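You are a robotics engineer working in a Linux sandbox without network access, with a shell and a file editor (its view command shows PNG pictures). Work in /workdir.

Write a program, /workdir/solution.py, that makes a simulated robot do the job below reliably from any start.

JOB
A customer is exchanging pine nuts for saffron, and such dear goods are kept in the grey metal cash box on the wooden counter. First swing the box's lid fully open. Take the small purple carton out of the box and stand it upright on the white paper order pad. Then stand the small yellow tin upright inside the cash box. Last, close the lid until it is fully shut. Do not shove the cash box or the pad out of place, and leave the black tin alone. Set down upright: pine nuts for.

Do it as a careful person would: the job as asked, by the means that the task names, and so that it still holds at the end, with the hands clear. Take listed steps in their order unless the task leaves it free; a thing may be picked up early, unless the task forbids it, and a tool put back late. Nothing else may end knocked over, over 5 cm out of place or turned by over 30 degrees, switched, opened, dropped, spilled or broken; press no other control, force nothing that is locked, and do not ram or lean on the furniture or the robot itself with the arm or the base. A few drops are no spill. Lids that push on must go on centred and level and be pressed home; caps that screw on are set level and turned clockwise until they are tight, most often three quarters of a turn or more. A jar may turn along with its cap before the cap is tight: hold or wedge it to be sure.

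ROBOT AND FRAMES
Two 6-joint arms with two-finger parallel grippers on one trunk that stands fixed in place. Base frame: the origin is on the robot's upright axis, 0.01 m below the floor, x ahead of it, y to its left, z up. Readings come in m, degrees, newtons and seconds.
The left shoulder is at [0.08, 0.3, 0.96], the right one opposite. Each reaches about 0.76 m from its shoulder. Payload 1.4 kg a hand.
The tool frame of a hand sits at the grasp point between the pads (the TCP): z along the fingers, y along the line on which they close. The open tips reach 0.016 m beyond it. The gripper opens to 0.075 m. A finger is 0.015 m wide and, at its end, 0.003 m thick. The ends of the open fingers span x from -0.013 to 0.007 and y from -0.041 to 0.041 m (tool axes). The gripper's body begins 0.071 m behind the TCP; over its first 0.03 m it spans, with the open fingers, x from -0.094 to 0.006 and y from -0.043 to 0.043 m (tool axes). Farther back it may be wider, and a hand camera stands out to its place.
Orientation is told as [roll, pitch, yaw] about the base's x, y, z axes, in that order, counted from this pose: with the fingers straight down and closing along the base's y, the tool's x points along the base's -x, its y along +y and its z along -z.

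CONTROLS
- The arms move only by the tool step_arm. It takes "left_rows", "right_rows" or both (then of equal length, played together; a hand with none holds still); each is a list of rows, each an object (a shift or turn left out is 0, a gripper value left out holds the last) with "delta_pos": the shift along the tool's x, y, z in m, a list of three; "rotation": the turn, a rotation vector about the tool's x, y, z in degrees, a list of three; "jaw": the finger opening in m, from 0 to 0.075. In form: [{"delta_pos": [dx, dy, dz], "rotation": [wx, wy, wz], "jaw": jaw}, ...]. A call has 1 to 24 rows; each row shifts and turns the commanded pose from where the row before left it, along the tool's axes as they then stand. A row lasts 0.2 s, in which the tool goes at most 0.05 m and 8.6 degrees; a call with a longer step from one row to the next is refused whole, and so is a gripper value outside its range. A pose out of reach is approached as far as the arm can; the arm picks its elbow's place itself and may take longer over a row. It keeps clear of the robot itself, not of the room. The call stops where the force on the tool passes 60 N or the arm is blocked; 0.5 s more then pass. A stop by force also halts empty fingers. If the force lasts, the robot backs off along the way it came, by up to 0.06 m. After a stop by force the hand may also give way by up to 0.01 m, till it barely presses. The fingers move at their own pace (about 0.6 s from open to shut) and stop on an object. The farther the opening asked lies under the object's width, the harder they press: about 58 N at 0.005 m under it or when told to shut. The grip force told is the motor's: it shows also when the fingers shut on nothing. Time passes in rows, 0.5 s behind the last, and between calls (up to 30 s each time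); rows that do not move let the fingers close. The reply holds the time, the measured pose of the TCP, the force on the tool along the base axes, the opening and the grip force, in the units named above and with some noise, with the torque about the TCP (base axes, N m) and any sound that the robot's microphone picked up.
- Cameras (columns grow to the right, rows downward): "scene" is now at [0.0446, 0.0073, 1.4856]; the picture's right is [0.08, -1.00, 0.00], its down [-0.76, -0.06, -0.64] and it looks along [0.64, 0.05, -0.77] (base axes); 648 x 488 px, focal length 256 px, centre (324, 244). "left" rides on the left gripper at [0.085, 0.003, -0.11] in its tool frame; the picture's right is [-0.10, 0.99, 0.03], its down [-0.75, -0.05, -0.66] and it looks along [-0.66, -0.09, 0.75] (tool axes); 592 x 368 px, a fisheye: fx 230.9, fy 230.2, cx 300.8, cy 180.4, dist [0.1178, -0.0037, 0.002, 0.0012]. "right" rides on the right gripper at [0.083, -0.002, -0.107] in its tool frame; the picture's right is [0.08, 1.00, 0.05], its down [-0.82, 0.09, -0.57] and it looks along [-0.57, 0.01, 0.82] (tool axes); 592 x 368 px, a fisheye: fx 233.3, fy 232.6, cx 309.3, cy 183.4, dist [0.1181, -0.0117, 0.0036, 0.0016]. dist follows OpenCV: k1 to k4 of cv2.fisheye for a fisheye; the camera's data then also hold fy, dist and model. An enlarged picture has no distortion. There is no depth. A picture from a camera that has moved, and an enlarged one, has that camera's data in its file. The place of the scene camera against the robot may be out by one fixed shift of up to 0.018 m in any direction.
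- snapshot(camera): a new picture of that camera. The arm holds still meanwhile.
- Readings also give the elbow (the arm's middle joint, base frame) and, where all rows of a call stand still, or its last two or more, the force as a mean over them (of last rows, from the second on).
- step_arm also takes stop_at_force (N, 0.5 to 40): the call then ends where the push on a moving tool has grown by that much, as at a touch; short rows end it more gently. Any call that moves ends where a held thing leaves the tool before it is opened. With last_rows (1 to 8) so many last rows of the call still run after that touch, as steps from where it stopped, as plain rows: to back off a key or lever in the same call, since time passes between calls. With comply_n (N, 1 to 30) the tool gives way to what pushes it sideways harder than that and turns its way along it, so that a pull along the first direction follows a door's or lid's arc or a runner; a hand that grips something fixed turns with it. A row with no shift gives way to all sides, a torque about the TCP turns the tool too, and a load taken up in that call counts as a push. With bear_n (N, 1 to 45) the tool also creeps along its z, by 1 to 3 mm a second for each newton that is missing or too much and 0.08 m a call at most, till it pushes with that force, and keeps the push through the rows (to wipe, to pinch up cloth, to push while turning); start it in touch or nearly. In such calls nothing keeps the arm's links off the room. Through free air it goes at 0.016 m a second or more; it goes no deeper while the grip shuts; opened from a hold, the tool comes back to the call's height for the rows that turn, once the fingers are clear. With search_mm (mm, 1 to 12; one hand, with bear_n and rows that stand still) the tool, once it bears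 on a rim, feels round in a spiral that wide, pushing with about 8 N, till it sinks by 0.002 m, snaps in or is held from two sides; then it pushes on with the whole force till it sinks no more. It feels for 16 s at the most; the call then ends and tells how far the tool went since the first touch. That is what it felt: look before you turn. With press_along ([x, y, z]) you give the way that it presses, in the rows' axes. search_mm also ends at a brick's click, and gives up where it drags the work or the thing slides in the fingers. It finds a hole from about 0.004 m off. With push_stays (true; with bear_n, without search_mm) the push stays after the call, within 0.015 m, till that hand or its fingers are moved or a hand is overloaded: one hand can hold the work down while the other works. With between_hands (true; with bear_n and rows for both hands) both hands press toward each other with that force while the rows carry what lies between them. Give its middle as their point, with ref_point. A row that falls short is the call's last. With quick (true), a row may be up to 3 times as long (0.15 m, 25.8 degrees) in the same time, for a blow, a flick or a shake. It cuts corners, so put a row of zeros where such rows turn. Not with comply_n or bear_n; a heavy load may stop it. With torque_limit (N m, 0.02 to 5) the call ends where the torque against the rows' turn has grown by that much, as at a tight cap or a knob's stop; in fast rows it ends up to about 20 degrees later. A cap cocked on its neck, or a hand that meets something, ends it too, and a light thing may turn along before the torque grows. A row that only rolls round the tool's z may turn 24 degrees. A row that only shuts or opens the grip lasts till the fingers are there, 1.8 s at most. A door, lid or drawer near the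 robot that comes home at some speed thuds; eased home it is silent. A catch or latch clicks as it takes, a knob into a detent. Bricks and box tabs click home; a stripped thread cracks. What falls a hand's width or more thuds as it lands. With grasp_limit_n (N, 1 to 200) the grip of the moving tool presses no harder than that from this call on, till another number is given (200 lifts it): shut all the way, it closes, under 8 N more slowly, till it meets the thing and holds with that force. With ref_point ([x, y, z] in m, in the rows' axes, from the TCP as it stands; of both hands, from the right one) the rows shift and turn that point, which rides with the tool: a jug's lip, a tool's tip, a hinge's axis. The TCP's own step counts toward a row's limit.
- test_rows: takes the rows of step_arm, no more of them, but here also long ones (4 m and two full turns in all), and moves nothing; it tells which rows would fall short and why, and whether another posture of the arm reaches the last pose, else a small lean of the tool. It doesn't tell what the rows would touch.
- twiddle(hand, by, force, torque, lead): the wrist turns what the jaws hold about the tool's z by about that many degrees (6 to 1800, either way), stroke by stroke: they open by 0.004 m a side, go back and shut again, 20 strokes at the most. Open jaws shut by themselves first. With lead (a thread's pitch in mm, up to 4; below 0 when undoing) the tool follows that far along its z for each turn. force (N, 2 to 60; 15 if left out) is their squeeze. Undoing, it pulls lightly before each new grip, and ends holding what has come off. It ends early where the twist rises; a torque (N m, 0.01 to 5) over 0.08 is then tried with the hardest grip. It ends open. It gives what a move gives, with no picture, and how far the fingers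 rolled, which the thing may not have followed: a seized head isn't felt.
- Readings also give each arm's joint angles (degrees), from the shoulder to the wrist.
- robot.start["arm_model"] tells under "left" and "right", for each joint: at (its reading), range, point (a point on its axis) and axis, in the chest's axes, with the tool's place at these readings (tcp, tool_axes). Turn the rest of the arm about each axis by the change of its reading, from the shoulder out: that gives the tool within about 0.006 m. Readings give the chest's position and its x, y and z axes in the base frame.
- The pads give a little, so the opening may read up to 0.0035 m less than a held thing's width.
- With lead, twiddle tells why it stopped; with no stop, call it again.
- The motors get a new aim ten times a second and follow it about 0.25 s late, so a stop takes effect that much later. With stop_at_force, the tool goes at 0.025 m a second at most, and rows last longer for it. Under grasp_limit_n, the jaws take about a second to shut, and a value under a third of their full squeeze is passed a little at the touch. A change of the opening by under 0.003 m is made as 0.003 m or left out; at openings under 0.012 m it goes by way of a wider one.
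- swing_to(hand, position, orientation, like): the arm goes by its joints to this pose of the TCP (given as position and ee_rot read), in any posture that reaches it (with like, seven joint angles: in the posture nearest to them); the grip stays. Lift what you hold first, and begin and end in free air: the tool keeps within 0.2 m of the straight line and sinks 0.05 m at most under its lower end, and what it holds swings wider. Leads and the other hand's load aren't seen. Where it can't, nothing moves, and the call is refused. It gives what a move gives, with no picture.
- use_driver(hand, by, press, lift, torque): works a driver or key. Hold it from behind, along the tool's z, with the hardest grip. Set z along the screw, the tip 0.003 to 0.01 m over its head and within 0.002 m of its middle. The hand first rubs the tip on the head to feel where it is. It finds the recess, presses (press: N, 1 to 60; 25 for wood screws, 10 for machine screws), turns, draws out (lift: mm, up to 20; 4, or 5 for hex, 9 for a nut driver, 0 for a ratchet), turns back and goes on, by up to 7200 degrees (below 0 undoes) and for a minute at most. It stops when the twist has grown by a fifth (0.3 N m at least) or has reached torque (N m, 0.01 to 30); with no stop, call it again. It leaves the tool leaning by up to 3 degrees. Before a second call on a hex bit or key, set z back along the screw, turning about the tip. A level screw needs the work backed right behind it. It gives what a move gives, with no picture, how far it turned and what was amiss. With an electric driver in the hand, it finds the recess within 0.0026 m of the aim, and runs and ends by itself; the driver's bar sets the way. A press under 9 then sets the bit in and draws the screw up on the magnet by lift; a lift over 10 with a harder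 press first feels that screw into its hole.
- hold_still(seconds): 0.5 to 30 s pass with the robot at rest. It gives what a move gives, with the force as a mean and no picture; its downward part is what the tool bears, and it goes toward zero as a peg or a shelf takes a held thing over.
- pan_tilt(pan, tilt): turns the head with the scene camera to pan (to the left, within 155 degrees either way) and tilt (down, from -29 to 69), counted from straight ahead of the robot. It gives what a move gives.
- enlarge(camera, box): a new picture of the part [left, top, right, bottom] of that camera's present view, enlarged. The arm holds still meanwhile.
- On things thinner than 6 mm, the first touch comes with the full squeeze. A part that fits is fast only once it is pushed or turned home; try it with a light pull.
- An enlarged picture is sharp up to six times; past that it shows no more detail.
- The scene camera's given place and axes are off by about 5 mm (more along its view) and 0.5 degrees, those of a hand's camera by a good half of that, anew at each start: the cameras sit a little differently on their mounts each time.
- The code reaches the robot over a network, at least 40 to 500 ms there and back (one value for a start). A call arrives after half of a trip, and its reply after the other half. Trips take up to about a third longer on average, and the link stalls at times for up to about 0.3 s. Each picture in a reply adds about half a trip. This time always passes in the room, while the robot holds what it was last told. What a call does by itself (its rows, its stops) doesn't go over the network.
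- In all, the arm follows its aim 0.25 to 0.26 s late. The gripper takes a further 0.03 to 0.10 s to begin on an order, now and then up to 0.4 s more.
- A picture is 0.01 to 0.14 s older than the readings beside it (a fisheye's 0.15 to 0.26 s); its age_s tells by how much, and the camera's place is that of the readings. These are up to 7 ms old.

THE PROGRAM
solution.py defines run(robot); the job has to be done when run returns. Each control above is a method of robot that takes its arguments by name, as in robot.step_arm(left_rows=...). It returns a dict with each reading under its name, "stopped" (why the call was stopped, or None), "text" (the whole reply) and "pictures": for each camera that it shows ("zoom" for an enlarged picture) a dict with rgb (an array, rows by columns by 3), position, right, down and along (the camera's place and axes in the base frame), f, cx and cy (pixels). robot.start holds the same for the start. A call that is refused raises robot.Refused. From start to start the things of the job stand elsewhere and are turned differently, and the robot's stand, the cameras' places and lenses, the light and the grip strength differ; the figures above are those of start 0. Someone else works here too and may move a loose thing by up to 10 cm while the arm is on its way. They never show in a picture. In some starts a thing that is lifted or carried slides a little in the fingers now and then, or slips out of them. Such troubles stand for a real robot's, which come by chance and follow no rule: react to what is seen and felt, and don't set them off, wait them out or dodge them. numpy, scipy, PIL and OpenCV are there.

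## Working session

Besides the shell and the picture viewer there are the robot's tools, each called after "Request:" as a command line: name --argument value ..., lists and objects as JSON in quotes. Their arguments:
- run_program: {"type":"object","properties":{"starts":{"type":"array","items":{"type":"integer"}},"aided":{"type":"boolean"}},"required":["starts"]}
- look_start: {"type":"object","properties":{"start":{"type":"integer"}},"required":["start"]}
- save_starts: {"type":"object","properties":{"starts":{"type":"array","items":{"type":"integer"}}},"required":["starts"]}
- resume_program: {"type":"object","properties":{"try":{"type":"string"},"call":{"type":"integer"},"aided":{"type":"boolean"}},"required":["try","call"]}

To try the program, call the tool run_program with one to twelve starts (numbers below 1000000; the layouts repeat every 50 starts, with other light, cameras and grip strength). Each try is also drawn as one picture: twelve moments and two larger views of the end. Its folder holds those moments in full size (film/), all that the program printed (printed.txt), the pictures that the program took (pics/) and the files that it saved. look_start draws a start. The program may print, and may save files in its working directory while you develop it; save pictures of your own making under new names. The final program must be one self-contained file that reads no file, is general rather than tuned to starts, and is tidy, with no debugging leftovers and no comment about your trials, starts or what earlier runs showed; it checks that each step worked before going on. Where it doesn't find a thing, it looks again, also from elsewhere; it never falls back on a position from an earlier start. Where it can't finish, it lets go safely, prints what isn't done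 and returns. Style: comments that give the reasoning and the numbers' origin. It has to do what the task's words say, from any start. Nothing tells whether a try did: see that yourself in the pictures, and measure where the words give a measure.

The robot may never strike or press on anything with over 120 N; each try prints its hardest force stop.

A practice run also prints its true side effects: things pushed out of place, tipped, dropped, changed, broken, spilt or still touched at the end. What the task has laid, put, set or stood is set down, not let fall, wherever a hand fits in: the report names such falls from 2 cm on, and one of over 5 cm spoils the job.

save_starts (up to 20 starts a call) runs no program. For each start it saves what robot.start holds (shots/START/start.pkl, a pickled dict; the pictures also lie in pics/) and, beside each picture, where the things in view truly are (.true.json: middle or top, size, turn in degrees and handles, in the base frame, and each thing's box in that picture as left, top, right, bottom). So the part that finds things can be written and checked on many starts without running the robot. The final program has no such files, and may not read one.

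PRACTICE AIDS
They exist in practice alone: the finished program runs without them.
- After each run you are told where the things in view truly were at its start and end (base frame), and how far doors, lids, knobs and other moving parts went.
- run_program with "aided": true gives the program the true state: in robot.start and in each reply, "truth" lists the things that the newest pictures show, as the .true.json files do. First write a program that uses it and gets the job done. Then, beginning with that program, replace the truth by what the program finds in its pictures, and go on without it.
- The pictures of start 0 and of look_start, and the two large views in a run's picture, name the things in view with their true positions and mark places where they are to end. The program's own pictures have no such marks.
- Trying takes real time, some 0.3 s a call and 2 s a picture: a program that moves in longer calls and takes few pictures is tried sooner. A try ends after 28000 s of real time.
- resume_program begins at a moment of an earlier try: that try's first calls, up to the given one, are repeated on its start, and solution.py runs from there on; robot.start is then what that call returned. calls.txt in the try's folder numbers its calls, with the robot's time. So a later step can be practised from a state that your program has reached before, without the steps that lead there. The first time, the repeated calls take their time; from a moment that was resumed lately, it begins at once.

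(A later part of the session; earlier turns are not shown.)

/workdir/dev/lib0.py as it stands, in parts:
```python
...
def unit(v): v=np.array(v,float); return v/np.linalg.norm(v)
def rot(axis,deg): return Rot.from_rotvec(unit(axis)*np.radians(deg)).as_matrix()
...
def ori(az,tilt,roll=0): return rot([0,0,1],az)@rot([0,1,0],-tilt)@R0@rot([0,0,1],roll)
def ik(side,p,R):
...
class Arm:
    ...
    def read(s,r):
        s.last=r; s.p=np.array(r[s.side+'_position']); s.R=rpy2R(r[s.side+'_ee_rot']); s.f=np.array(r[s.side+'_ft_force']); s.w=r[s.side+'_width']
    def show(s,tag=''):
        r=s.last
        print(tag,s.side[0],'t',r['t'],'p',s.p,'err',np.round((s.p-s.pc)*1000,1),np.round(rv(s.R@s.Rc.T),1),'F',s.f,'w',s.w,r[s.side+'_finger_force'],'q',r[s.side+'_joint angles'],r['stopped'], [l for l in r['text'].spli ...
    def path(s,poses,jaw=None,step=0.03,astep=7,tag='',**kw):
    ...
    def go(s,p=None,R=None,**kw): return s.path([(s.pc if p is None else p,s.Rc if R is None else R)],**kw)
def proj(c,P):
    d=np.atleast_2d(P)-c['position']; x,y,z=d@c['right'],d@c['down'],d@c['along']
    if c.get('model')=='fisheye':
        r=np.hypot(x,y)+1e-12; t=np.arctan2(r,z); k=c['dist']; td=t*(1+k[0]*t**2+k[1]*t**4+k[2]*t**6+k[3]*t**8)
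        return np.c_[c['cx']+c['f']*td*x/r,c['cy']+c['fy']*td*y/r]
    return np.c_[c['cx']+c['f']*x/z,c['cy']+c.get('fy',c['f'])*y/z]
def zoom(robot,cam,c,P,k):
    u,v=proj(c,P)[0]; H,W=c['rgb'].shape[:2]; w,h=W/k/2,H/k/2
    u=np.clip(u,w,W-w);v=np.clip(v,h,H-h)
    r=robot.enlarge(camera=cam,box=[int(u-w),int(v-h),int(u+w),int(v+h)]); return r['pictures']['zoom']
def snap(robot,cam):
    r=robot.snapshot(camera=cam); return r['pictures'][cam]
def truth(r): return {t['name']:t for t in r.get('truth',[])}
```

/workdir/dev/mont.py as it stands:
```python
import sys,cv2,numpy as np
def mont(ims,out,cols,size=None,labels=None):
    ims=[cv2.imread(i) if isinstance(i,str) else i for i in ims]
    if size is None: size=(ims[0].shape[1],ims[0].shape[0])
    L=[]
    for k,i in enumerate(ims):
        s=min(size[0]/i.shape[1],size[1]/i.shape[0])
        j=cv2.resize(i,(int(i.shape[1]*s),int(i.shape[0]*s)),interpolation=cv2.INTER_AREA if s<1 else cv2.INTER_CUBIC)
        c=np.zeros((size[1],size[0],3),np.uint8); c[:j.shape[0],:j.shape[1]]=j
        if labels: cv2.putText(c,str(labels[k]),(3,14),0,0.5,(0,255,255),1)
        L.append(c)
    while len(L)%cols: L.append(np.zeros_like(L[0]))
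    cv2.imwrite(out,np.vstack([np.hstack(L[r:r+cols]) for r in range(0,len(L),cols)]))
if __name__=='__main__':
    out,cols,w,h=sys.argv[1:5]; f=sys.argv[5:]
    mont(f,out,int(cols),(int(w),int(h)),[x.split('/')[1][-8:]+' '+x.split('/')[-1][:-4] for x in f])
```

View /workdir/pics/m.png

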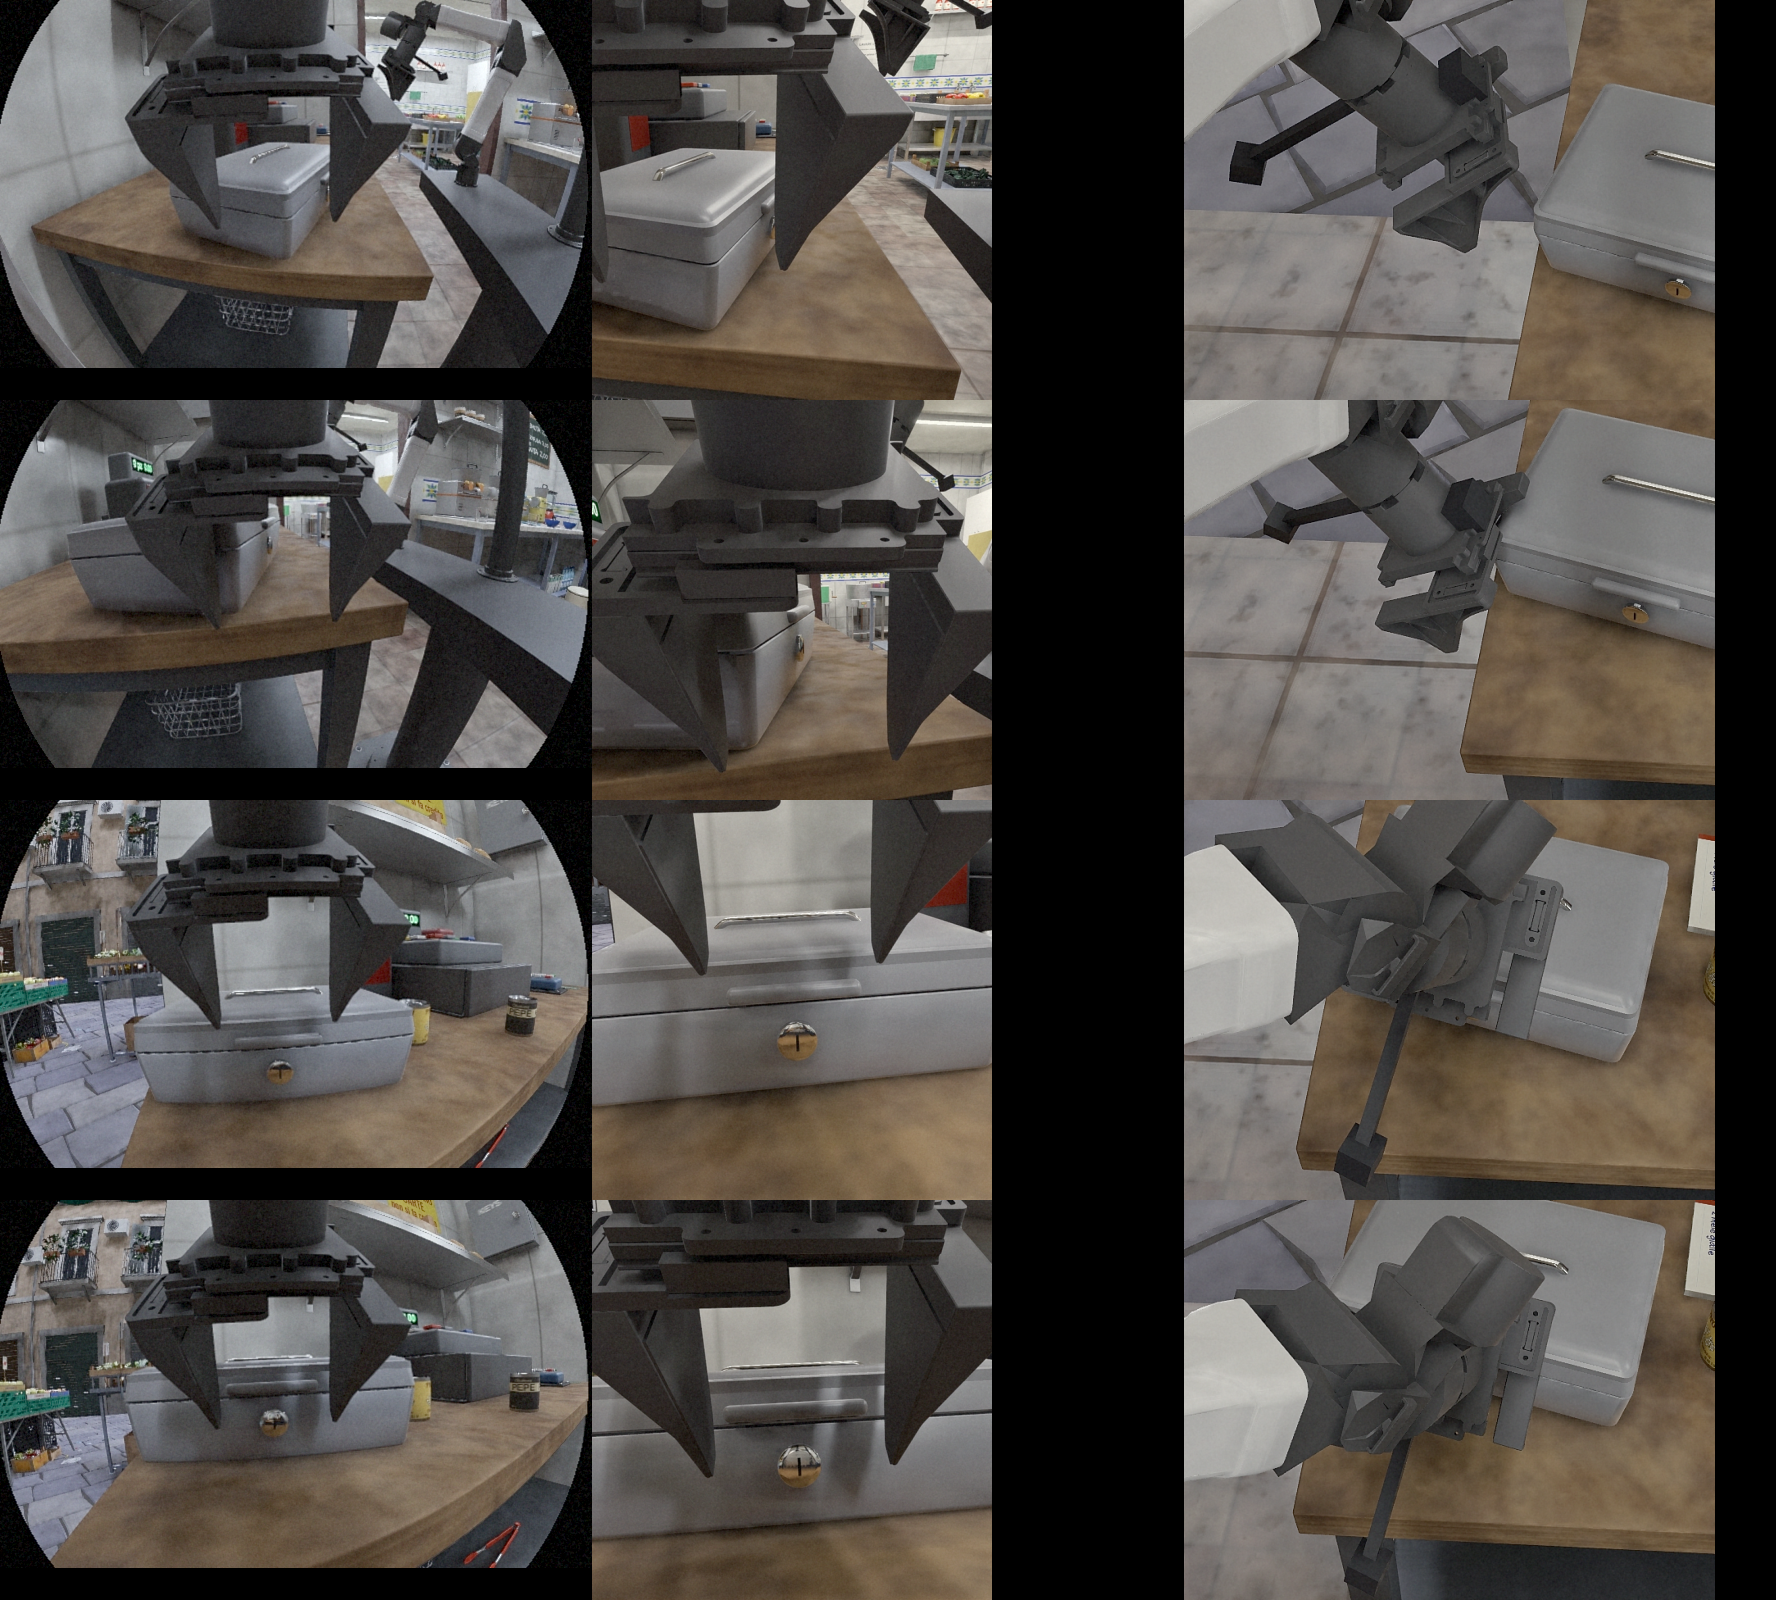

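```bash
cd /workdir && cat > dev/t1.py <<'E'
import sys; sys.path.insert(0,'dev')
from lib0 import *
from mont import *
import json
def corners(t):
    c=np.array(t['centre']);s=np.array(t['size'])/2; Q=rot([0,0,1],t['yaw'])
    return np.array([c+Q@(s*[a,b,d]) for d in(-1,1) for a,b in((-1,-1),(1,-1),(1,1),(-1,1))])
def draw(im,c,P,col,k=1):
    u=(proj(c,P)+0.5)*k-0.5
    for i in range(4):
        for a,b in((i,(i+1)%4),(i+4,(i+1)%4+4),(i,i+4)):
            cv2.line(im,tuple((u[a]*16).astype(int)),tuple((u[b]*16).astype(int)),col,1,cv2.LINE_AA,4)
if __name__=='__main__':
  ims=[]
  for s in range(12):
    d=pickle.load(open(f'shots/{s}/start.pkl','rb'));c=d['pictures']['scene']
    T={t['name']:t for t in json.load(open(f'shots/{s}/pics/000_scene.true.json'))['things']}
    im=cv2.resize(c['rgb'][:,:,::-1],None,fx=4,fy=4,interpolation=cv2.INTER_CUBIC)
    for n in['order pad','cash box']:
        if n in T: draw(im,c,corners(T[n]),(0,255,0),4)
    u=proj(c,corners(T['order pad'])); print(s,np.round(np.r_[u.min(0),u.max(0)]-T['order pad']['box'],1),c['f'],c['position'])
    m=(u.mean(0)*4).astype(int); ims.append(im[m[1]-150:m[1]+150,m[0]-280:m[0]+120])
  mont(ims,'pics/m.png',4)
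E
python3 dev/t1.py
```

```text
0 [-0.3  0.6 -0.2  0.6] 256.2 [0.0446 0.0073 1.4856]
1 [ 6.8 -2.   7.2 -1.7] 314.0 [ 0.0536 -0.0103  1.4999]
2 [ 0.  -2.6 -0.8 -3.5] 267.8 [0.0567 0.01   1.5057]
3 [ 4.  -2.6  3.8 -1.9] 334.6 [0.0412 0.0116 1.482 ]
4 [ 0.8 -0.2  0.9 -0.1] 275.9 [ 0.0571 -0.0076  1.5061]
5 [ 2.9 -2.7  3.7 -3.1] 243.3 [0.0325 0.0211 1.4747]
6 [-1.  -0.1 -1.6 -1.2] 288.5 [0.0489 0.0108 1.4923]
7 [0.2 0.7 0.3 1.6] 314.7 [ 0.0484 -0.0017  1.4906]
8 [-0.9  0.6  0.2  2.4] 270.6 [ 0.0542 -0.0227  1.5049]
9 [-3.8 -4.3 -3.3  4.2] 270.4 [0.056  0.0041 1.5036]
10 [4.2 1.4 5.8 2.3] 333.6 [ 0.0539 -0.0168  1.502 ]
11 [ 4.3 -2.   5.6 -1.3] 332.9 [ 0.056  -0.0056  1.5038]
```

View /workdir/pics/m.png

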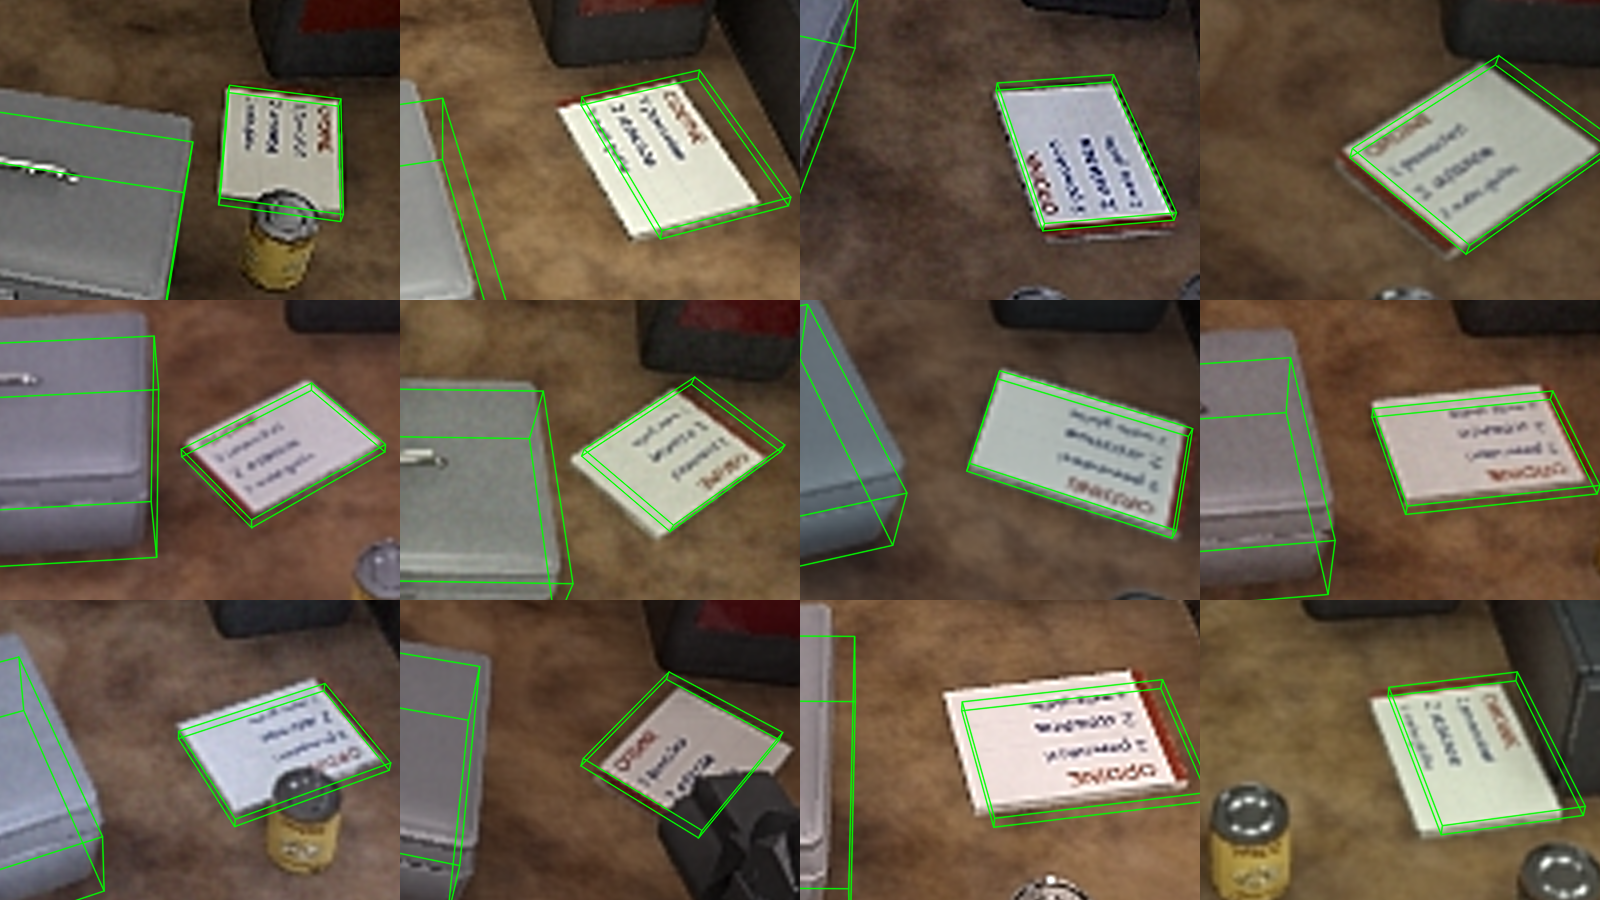

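```bash
cd /workdir && cat > dev/t2.py <<'E'
from t1 import *
o=pickle.load(open('runs/007_start0/out.pkl','rb'))
T={t['name']:t for t in json.load(open(f'shots/0/pics/000_scene.true.json'))['things']}
T['cash box']['yaw']=-98.4
ims=[]
for i in [0,14,15,20,21,23,24,26,27]:
    c=o[i][2]; im=(255*(c['rgb'][:,:,::-1]/255.)**0.7).astype(np.uint8).copy()
    print(i,{k:v for k,v in c.items() if k!='rgb'})
    for n in ['cash box','pine nut tin','pepper tin']: draw(im,c,corners(T[n]),(0,255,0))
    ims.append(im[::-1,::-1].copy() if i else im)
mont(ims,'pics/m.png',3,(592,400))
E
python3 dev/t2.py
```

```text
0 {'position': array([0.049 , 0.0166, 1.4936]), 'right': array([ 0.172 , -0.9851,  0.    ]), 'down': array([-0.698 , -0.1219, -0.7057]), 'along': array([ 0.6952,  0.1214, -0.7085]), 'f': 1286.8, 'cx': 266.2, 'cy': 131.0, 'age_s': 0.038}
14 {'position': array([0.3968, 0.3732, 1.055 ]), 'right': array([0.9667, 0.2551, 0.0206]), 'down': array([ 0.0609, -0.3076,  0.9495]), 'along': array([ 0.2485, -0.9166, -0.3129]), 'f': 230.9, 'cx': 300.8, 'cy': 180.4, 'fy': 230.2, 'dist': array([ 0.1178, -0.0037,  0.002 ,  0.0012]), 'model': 'fisheye', 'age_s': 0.253}
15 {'position': array([0.3968, 0.3732, 1.055 ]), 'right': array([0.9667, 0.2551, 0.0206]), 'down': array([ 0.0609, -0.3076,  0.9495]), 'along': array([ 0.2485, -0.9166, -0.3129]), 'f': 516.5, 'cx': 407.0, 'cy': 269.9, 'age_s': 0.233}
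20 {'position': array([0.3593, 0.3349, 1.0964]), 'right': array([0.9123, 0.4094, 0.0105]), 'down': array([ 0.1207, -0.2932,  0.9484]), 'along': array([ 0.3914, -0.8639, -0.3169]), 'f': 230.9, 'cx': 300.8, 'cy': 180.4, 'fy': 230.2, 'dist': array([ 0.1178, -0.0037,  0.002 ,  0.0012]), 'model': 'fisheye', 'age_s': 0.232}
21 {'position': array([0.3593, 0.3349, 1.0964]), 'right': array([0.9123, 0.4094, 0.0105]), 'down': array([ 0.1207, -0.2932,  0.9484]), 'along': array([ 0.3914, -0.8639, -0.3169]), 'f': 508.4, 'cx': 407.2, 'cy': 370.4, 'age_s': 0.245}
23 {'position': array([0.2584, 0.1088, 1.0353]), 'right': array([0.2681, 0.9629, 0.0331]), 'down': array([ 0.1363, -0.072 ,  0.988 ]), 'along': array([ 0.9538, -0.2604, -0.1505]), 'f': 230.9, 'cx': 300.8, 'cy': 180.4, 'fy': 230.2, 'dist': array([ 0.1178, -0.0037,  0.002 ,  0.0012]), 'model': 'fisheye', 'age_s': 0.226}
24 {'position': array([0.2584, 0.1088, 1.0353]), 'right': array([0.2681, 0.9629, 0.0331]), 'down': array([ 0.1363, -0.072 ,  0.988 ]), 'along': array([ 0.9538, -0.2604, -0.1505]), 'f': 504.8, 'cx': 262.7, 'cy': 426.9, 'age_s': 0.23}
26 {'position': array([0.2555, 0.1062, 0.9783]), 'right': array([0.2618, 0.9641, 0.0444]), 'down': array([ 0.0595, -0.0621,  0.9963]), 'along': array([ 0.9633, -0.2582, -0.0735]), 'f': 230.9, 'cx': 300.8, 'cy': 180.4, 'fy': 230.2, 'dist': array([ 0.1178, -0.0037,  0.002 ,  0.0012]), 'model': 'fisheye', 'age_s': 0.244}
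27 {'position': array([0.2555, 0.1062, 0.9783]), 'right': array([0.2618, 0.9641, 0.0444]), 'down': array([ 0.0595, -0.0621,  0.9963]), 'along': array([ 0.9633, -0.2582, -0.0735]), 'f': 525.6, 'cx': 246.1, 'cy': 279.6, 'age_s': 0.234}
```

View /workdir/pics/m.png

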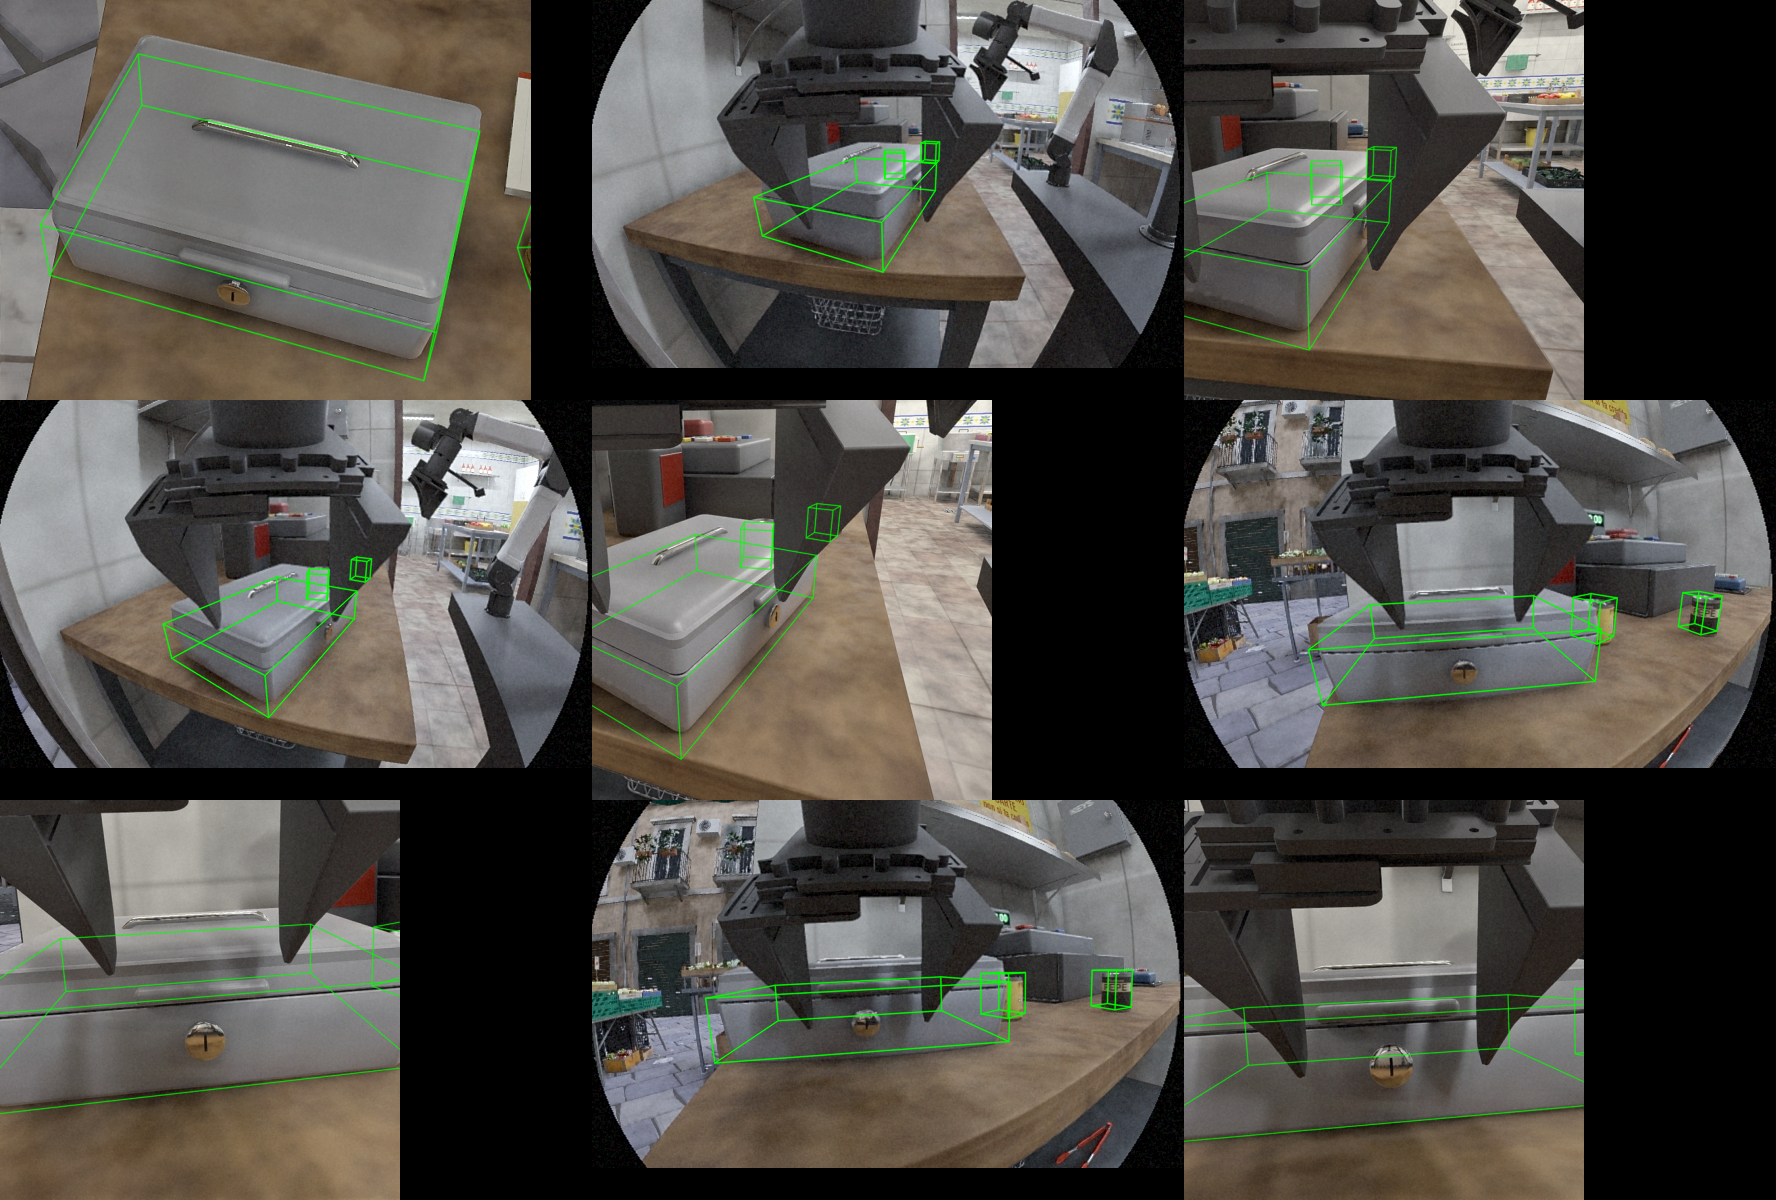

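```bash
cd /workdir && sed -i "s/('left_','right_','t:'/('left','right','t:'/" dev/lib0.py && cat > dev/p2.py <<'E'
def run(robot):
    L,R=Arm(robot,'left'),Arm(robot,'right'); out=[]
    T=truth(robot.start); lid=T['cash box lid']
    H=np.array(lid['pivot']); u=np.array(lid['pivot'])-lid['handles'][0]; u[2]=0; D=np.linalg.norm(u); u=unit(u); v=np.cross([0,0,1],u); Z=np.array([0,0,1.]); k=D/0.176
    az=np.degrees(np.arctan2(u[1],u[0]))
    def st():
        t=truth(L.last); print('   lid',t.get('cash box lid',{}).get('now'),t.get('cash box lid',{}).get('pivot'))
    R.go(R.pc+[-0.02,0,0.2],ori(0,20))
    L.go([0.38,0.3,1.1],ori(0,30))
    robot.pan_tilt(pan=5,tilt=45); c=snap(robot,'scene')
    def pic():
        out.append(('hand',L.last,zoom(robot,'scene',c,H-0.07*u+0.05*Z,3.5)))
        out.append(('own',L.last,snap(robot,'left')))
    g=H-0.085*k*u+0.02*v+Z*(0.032*k+0.0195); Q=ori(az-90,30)
    print(ik('left',g,Q))
    L.go(g+0.05*Z,Q,jaw=0.04); pic()
    L.go(g+0.015*Z); off=L.pc-L.p
    L.go(g+off,step=0.005); pic()
    L.go(jaw=0,grasp_limit_n=25); st(); pic()
    g=L.pc.copy()
    for a0,a1 in((0,5),(5,10),(10,20),(20,30),(30,40)):
        L.path([(H+rot(v,a)@(g-H),rot(v,a*0.5)@Q) for a in np.linspace(a0,a1,5)[1:]]); st()
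    pic()
    L.go(jaw=0.03); st()
    L.read(robot.hold_still(seconds=3)); st(); pic()
    pickle.dump(out,open('out.pkl','wb'))
E
cat dev/lib0.py dev/p2.py > solution.py
```

```text
(no output)
```

Request:
run_program --starts '[0,3]' --aided true

```text
start 0: the program ran to its end; ended at 26 s after 25 calls; force stops 0; side effects: none; picture: runs/008_start0/film.png
truly, at the start (base frame, m): cash box lid middle [0.509, 0.063, 0.988], turned to -0.0 degrees (shut 0.0, open 105.0); saffron carton middle [0.491, 0.065, 0.944], turned 82.0 degrees; order pad middle [0.626, -0.152, 0.914], turned 174.0 degrees; pine nut tin middle [0.506, -0.137, 0.939], turned -167.0 degrees; pepper tin middle [0.435, -0.318, 0.939], turned 79.0 degrees; cash box middle [0.511, 0.063, 0.937], turned -98.0 degrees; cash register void key middle [0.656, -0.343, 1.078], slid to -0.0 (shut 0.0, open 0.004); cash register drawer release key middle [0.662, -0.395, 1.078], slid to -0.0 (shut 0.0, open 0.004); cash register drawer middle [0.683, -0.491, 0.944], slid to 0.0 (shut 0.0, open 0.24); cash register bag key middle [0.706, -0.337, 1.078], slid to -0.0 (shut 0.0, open 0.004)
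truly, at the end (base frame, m): cash box lid middle [0.509, 0.063, 0.988], turned to -0.0 degrees (shut 0.0, open 105.0); order pad middle [0.626, -0.152, 0.914], turned 174.0 degrees; pine nut tin middle [0.506, -0.137, 0.939], turned -167.0 degrees; cash box middle [0.511, 0.063, 0.937], turned -98.0 degrees; pepper tin middle [0.435, -0.318, 0.939], turned 79.0 degrees; cash register void key middle [0.656, -0.343, 1.078], slid to -0.0 (shut 0.0, open 0.004); cash register drawer release key middle [0.662, -0.395, 1.078], slid to -0.0 (shut 0.0, open 0.004); cash register bag key middle [0.706, -0.337, 1.078], slid to -0.0 (shut 0.0, open 0.004); cash register juice key middle [0.712, -0.388, 1.078], slid to -0.0 (shut 0.0, open 0.004); cash register total key middle [0.675, -0.498, 1.078], slid to -0.0 (shut 0.0, open 0.004)
truly, parts that move: cash box lid turns from 0 (shut) to 105 (open) degrees: -0 at the start, -0 to -0 on the way, -0 at the end; cash register void key slides from 0 (shut) to 4 (open) mm: -0 at the start, -0 to -0 on the way, -0 at the end; cash register drawer release key slides from 0 (shut) to 4 (open) mm: -0 at the start, -0 to -0 on the way, -0 at the end; cash register drawer slides from 0 (shut) to 240 (open) mm: 0 at the start, 0 to 0 on the way, 0 at the end; cash register bag key slides from 0 (shut) to 4 (open) mm: -0 at the start, -0 to -0 on the way, -0 at the end; cash register juice key slides from 0 (shut) to 4 (open) mm: -0 at the start, -0 to -0 on the way, -0 at the end; cash register total key slides from 0 (shut) to 4 (open) mm: -0 at the start, -0 to -0 on the way, -0 at the end
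 r t 2.0 p [ 0.2889 -0.3009  1.0816] err [ 1.9  1.8 -2.7] [-0.1  0.3 -0.1] F [ 0.  -1.1 -3.3] w 0.075 0.1 q [-0.2, -13.1, 0.0, 92.1, 81.3, 90.1, -0.1] None []
 l t 4.2 p [0.3795 0.2998 1.0959] err [-0.5 -0.2 -4.1] [0.  0.6 0. ] F [ 0.   0.5 -2.7] w 0.075 0.1 q [0.1, -2.3, 0.0, 82.0, 70.9, 90.1, 0.1] None []
None
 l t 8.3 p [0.4705 0.1538 1.0794] err [-45.3  71.9  12.9] [-0.1 -0.6 32.1] F [ 2.  -0.3  2.3] w 0.04 0.1 q [15.1, 33.1, 0.0, 38.9, 87.5, 67.3, -47.0] None []
 l t 9.4 p [0.4733 0.1535 1.0346] err [-42.5  71.6   3.1] [ 0.6  0.4 32.1] F [ 8.  -1.4  4.4] w 0.04 0.1 q [15.0, 28.7, 0.0, 56.8, 75.2, 67.3, -47.1] None []
 l t 12.9 p [0.5255 0.1245 1.0291] err [-32.8 114.3  15.8] [-0.7 -0.9 31.6] F [-2.3  0.9 -1.4] w 0.04 0.0 q [16.6, 51.0, 0.0, 19.9, 87.6, 67.4, -45.8] None []
 l t 15.4 p [0.5266 0.1241 1.0281] err [-31.7 113.9  14.8] [-0.6 -0.9 31.7] F [-2.8  0.9 -0.5] w 0.0 45.1 q [16.7, 52.1, 0.0, 17.8, 88.6, 67.5, -45.6] None []
   lid -0.0 [0.597, 0.05, 0.965]
 l t 17.1 p [0.5259 0.1249 1.017 ] err [-36.7 115.3   1. ] [ 0.3 -1.7 31.8] F [-1.8  1.  -1.8] w 0.0 44.9 q [16.5, 52.3, 0.0, 20.1, 87.8, 67.2, -45.6] None []
   lid -0.0 [0.597, 0.05, 0.965]
 l t 18.0 p [0.5262 0.1242 1.0161] err [-40.9 115.2  -2.2] [ 0.4 -4.1 31.8] F [ 3.9 -2.1  1.3] w 0.0 44.4 q [16.4, 52.0, 0.0, 21.0, 87.2, 66.8, -45.6] None []
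   lid -0.0 [0.597, 0.05, 0.965]
 l t 18.8 p [0.5261 0.1249 1.0154] err [-50.5 117.3  -6.2] [ 0.8 -8.7 31.7] F [ 5.  -1.4 -0.1] w 0.0 44.5 q [16.3, 51.4, 0.0, 22.4, 86.5, 66.4, -45.6] None []
   lid -0.0 [0.597, 0.05, 0.965]
 l t 20.1 p [0.5249 0.126  1.0173] err [-61.7 119.8  -5.9] [  0.5 -12.7  32.1] F [ 1.4 -1.4  0.2] w 0.0 44.3 q [15.7, 51.7, 0.0, 21.4, 87.4, 65.0, -45.3] None []
   lid -0.0 [0.597, 0.05, 0.965]
 l t 21.5 p [0.5239 0.1283 1.0215] err [-72.7 123.6  -1.5] [  0.1 -17.2  32.5] F [-0.9 -1.1  0.3] w 0.0 44.6 q [15.0, 52.1, 0.0, 19.8, 88.6, 63.6, -45.4] None []
   lid -0.0 [0.597, 0.05, 0.965]
 l t 22.6 p [0.524  0.1281 1.0165] err [-72.6 123.4  -6.5] [  0.3 -16.5  32.4] F [ 2.3 -0.1  0.1] w 0.03 0.2 q [14.9, 51.8, 0.0, 21.6, 87.6, 63.4, -45.4] None []
   lid -0.0 [0.597, 0.05, 0.965]
   lid -0.0 [0.597, 0.05, 0.965]

start 3: the program ran to its end; ended at 25 s after 25 calls; force stops 0; side effects: none; picture: runs/008_start3/film.png
truly, at the start (base frame, m): cash box lid middle [0.505, 0.123, 0.969], turned to -0.0 degrees (shut 0.0, open 105.0); saffron carton middle [0.488, 0.122, 0.928], turned 91.0 degrees; order pad middle [0.597, -0.168, 0.899], turned -45.0 degrees; pine nut tin middle [0.432, -0.118, 0.924], turned 15.0 degrees; pepper tin middle [0.387, -0.269, 0.924], turned 87.0 degrees; cash box middle [0.507, 0.123, 0.921], turned -89.0 degrees; cash register drawer middle [0.627, -0.498, 0.93], slid to 0.0 (shut 0.0, open 0.24); cash register void key middle [0.615, -0.348, 1.064], slid to -0.0 (shut 0.0, open 0.004); cash register drawer release key middle [0.616, -0.4, 1.064], slid to -0.0 (shut 0.0, open 0.004); cash register total key middle [0.619, -0.504, 1.064], slid to -0.0 (shut 0.0, open 0.004); cash register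 bag key middle [0.665, -0.347, 1.064], slid to -0.0 (shut 0.0, open 0.004); cash register juice key middle [0.666, -0.399, 1.064], slid to -0.0 (shut 0.0, open 0.004); cash register chestnuts key middle [0.667, -0.451, 1.064], slid to -0.0 (shut 0.0, open 0.004); cash register parsley key middle [0.669, -0.502, 1.064], slid to -0.0 (shut 0.0, open 0.004)
truly, at the end (base frame, m): cash box lid middle [0.505, 0.123, 0.969], turned to -0.0 degrees (shut 0.0, open 105.0); order pad middle [0.597, -0.168, 0.899], turned -45.0 degrees; pine nut tin middle [0.432, -0.118, 0.924], turned 15.0 degrees; cash box middle [0.507, 0.123, 0.921], turned -89.0 degrees; pepper tin middle [0.387, -0.269, 0.924], turned 87.0 degrees; cash register void key middle [0.615, -0.348, 1.064], slid to -0.0 (shut 0.0, open 0.004); cash register drawer release key middle [0.616, -0.4, 1.064], slid to -0.0 (shut 0.0, open 0.004); cash register total key middle [0.619, -0.504, 1.064], slid to -0.0 (shut 0.0, open 0.004); cash register bag key middle [0.665, -0.347, 1.064], slid to -0.0 (shut 0.0, open 0.004); cash register juice key middle [0.666, -0.399, 1.064], slid to -0.0 (shut 0.0, open 0.004); cash register chestnuts key middle [0.667, -0.451, 1.064], slid to -0.0 (shut 0.0, open 0.004); cash register drawer middle [0.627, -0.498, 0.93], slid to 0.0 (shut 0.0, open 0.24); cash register parsley key middle [0.669, -0.502, 1.064], slid to -0.0 (shut 0.0, open 0.004); cash register granita key middle [0.715, -0.345, 1.064], slid to -0.0 (shut 0.0, open 0.004); cash register wine key middle [0.716, -0.397, 1.064], slid to -0.0 (shut 0.0, open 0.004)
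truly, parts that move: cash box lid turns from 0 (shut) to 105 (open) degrees: -0 at the start, -0 to -0 on the way, -0 at the end; cash register drawer slides from 0 (shut) to 240 (open) mm: 0 at the start, 0 to 0 on the way, 0 at the end; cash register void key slides from 0 (shut) to 4 (open) mm: -0 at the start, -0 to -0 on the way, -0 at the end; cash register drawer release key slides from 0 (shut) to 4 (open) mm: -0 at the start, -0 to -0 on the way, -0 at the end; cash register total key slides from 0 (shut) to 4 (open) mm: -0 at the start, -0 to -0 on the way, -0 at the end; cash register bag key slides from 0 (shut) to 4 (open) mm: -0 at the start, -0 to -0 on the way, -0 at the end; cash register juice key slides from 0 (shut) to 4 (open) mm: -0 at the start, -0 to -0 on the way, -0 at the end; cash register chestnuts key slides from 0 (shut) to 4 (open) mm: -0 at the start, -0 to -0 on the way, -0 at the end
 r t 2.0 p [ 0.2731 -0.3777  1.082 ] err [ 1.6 -1.1 -2.2] [-0.3  0.6 -0.1] F [-0.3  1.  -2.9] w 0.0751 0.1 q [-21.1, -12.8, 0.0, 91.6, 82.9, 83.4, -19.9] None []
 l t 4.2 p [0.3804 0.2989 1.0995] err [ 0.4 -1.1 -0.5] [-0.3 -0.1  0. ] F [-5. -1. -6.] w 0.0751 0.0 q [0.1, -2.4, 0.0, 81.3, 70.9, 89.8, 0.2] None []
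[-14.09658445  49.99940635  28.60059153  92.82928562 -28.85951325
  72.65888335]
 l t 8.3 p [0.4835 0.1764 1.0621] err [-25.   33.9  14.4] [-0.1 -1.1 17.9] F [-4.   1.7 -1.5] w 0.0401 0.1 q [11.3, 34.8, 0.0, 40.2, 87.8, 64.7, -56.1] None []
 l t 9.5 p [0.4847 0.174  1.0167] err [-23.8  31.5   4. ] [ 0.3 -0.  17.6] F [ 6.9 -1.   3.3] w 0.0401 0.0 q [11.6, 30.8, 0.0, 57.5, 75.6, 64.7, -56.1] None []
 l t 12.0 p [0.5113 0.1526 1.0031] err [-20.9  41.5   9.4] [-0.2 -0.1 17.3] F [-7.8  2.3 -3.3] w 0.0401 0.1 q [13.4, 39.0, 0.0, 47.5, 76.3, 64.7, -54.4] None []
 l t 14.7 p [0.5148 0.1517 1.0029] err [-17.4  40.6   9.2] [-0.4 -0.5 17.3] F [ 6.1 -1.1  3.5] w 0.0 0.0 q [13.4, 39.6, 0.0, 46.7, 76.1, 64.7, -54.3] None []
   lid -0.0 [0.589, 0.124, 0.948]
 l t 16.4 p [0.5173 0.151  1.0079] err [-19.1  39.8   9.4] [-0.3 -0.9 17.2] F [-13.3   1.4  -7.1] w 0.0 0.1 q [13.0, 45.1, 0.0, 35.7, 83.6, 63.5, -54.6] None []
   lid -0.0 [0.589, 0.124, 0.948]
 l t 17.6 p [0.5185 0.1531 1.01  ] err [-22.5  41.8   7.1] [-0.  -2.4 17.4] F [-6.   0.4 -1.7] w 0.0 0.0 q [12.6, 48.3, 0.0, 29.3, 87.7, 63.0, -54.7] None []
   lid -0.0 [0.589, 0.124, 0.948]
 l t 18.4 p [0.5189 0.1533 1.0073] err [-32.4  41.9  -3.1] [ 0.7 -7.1 17.6] F [ 6.2 -1.   2.6] w 0.0 0.0 q [12.4, 48.3, 0.0, 29.9, 87.2, 62.7, -54.7] None []
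   lid -0.0 [0.589, 0.124, 0.948]
 l t 19.2 p [0.518  0.153  1.0072] err [-44.7  41.4  -8.8] [  1.5 -11.7  17.5] F [-6.9  1.3 -3. ] w 0.0 0.1 q [12.4, 48.3, 0.0, 29.9, 87.5, 62.5, -54.7] None []
   lid -0.0 [0.589, 0.124, 0.948]
 l t 20.0 p [0.5184 0.1526 1.0079] err [-56.5  40.7 -11.7] [  2.2 -16.7  17.4] F [-6.1  1.1 -3. ] w 0.0 0.0 q [12.5, 48.3, 0.0, 29.7, 87.5, 62.5, -54.7] None []
   lid -0.0 [0.589, 0.124, 0.948]
 l t 21.2 p [0.5183 0.1531 1.0079] err [-56.6  41.2 -11.7] [  2.1 -16.6  17.5] F [-4.7  0.3 -1.2] w 0.0299 0.0 q [12.3, 48.3, 0.0, 29.8, 87.6, 62.3, -54.7] None []
   lid -0.0 [0.589, 0.124, 0.948]
   lid -0.0 [0.589, 0.124, 0.948]
```

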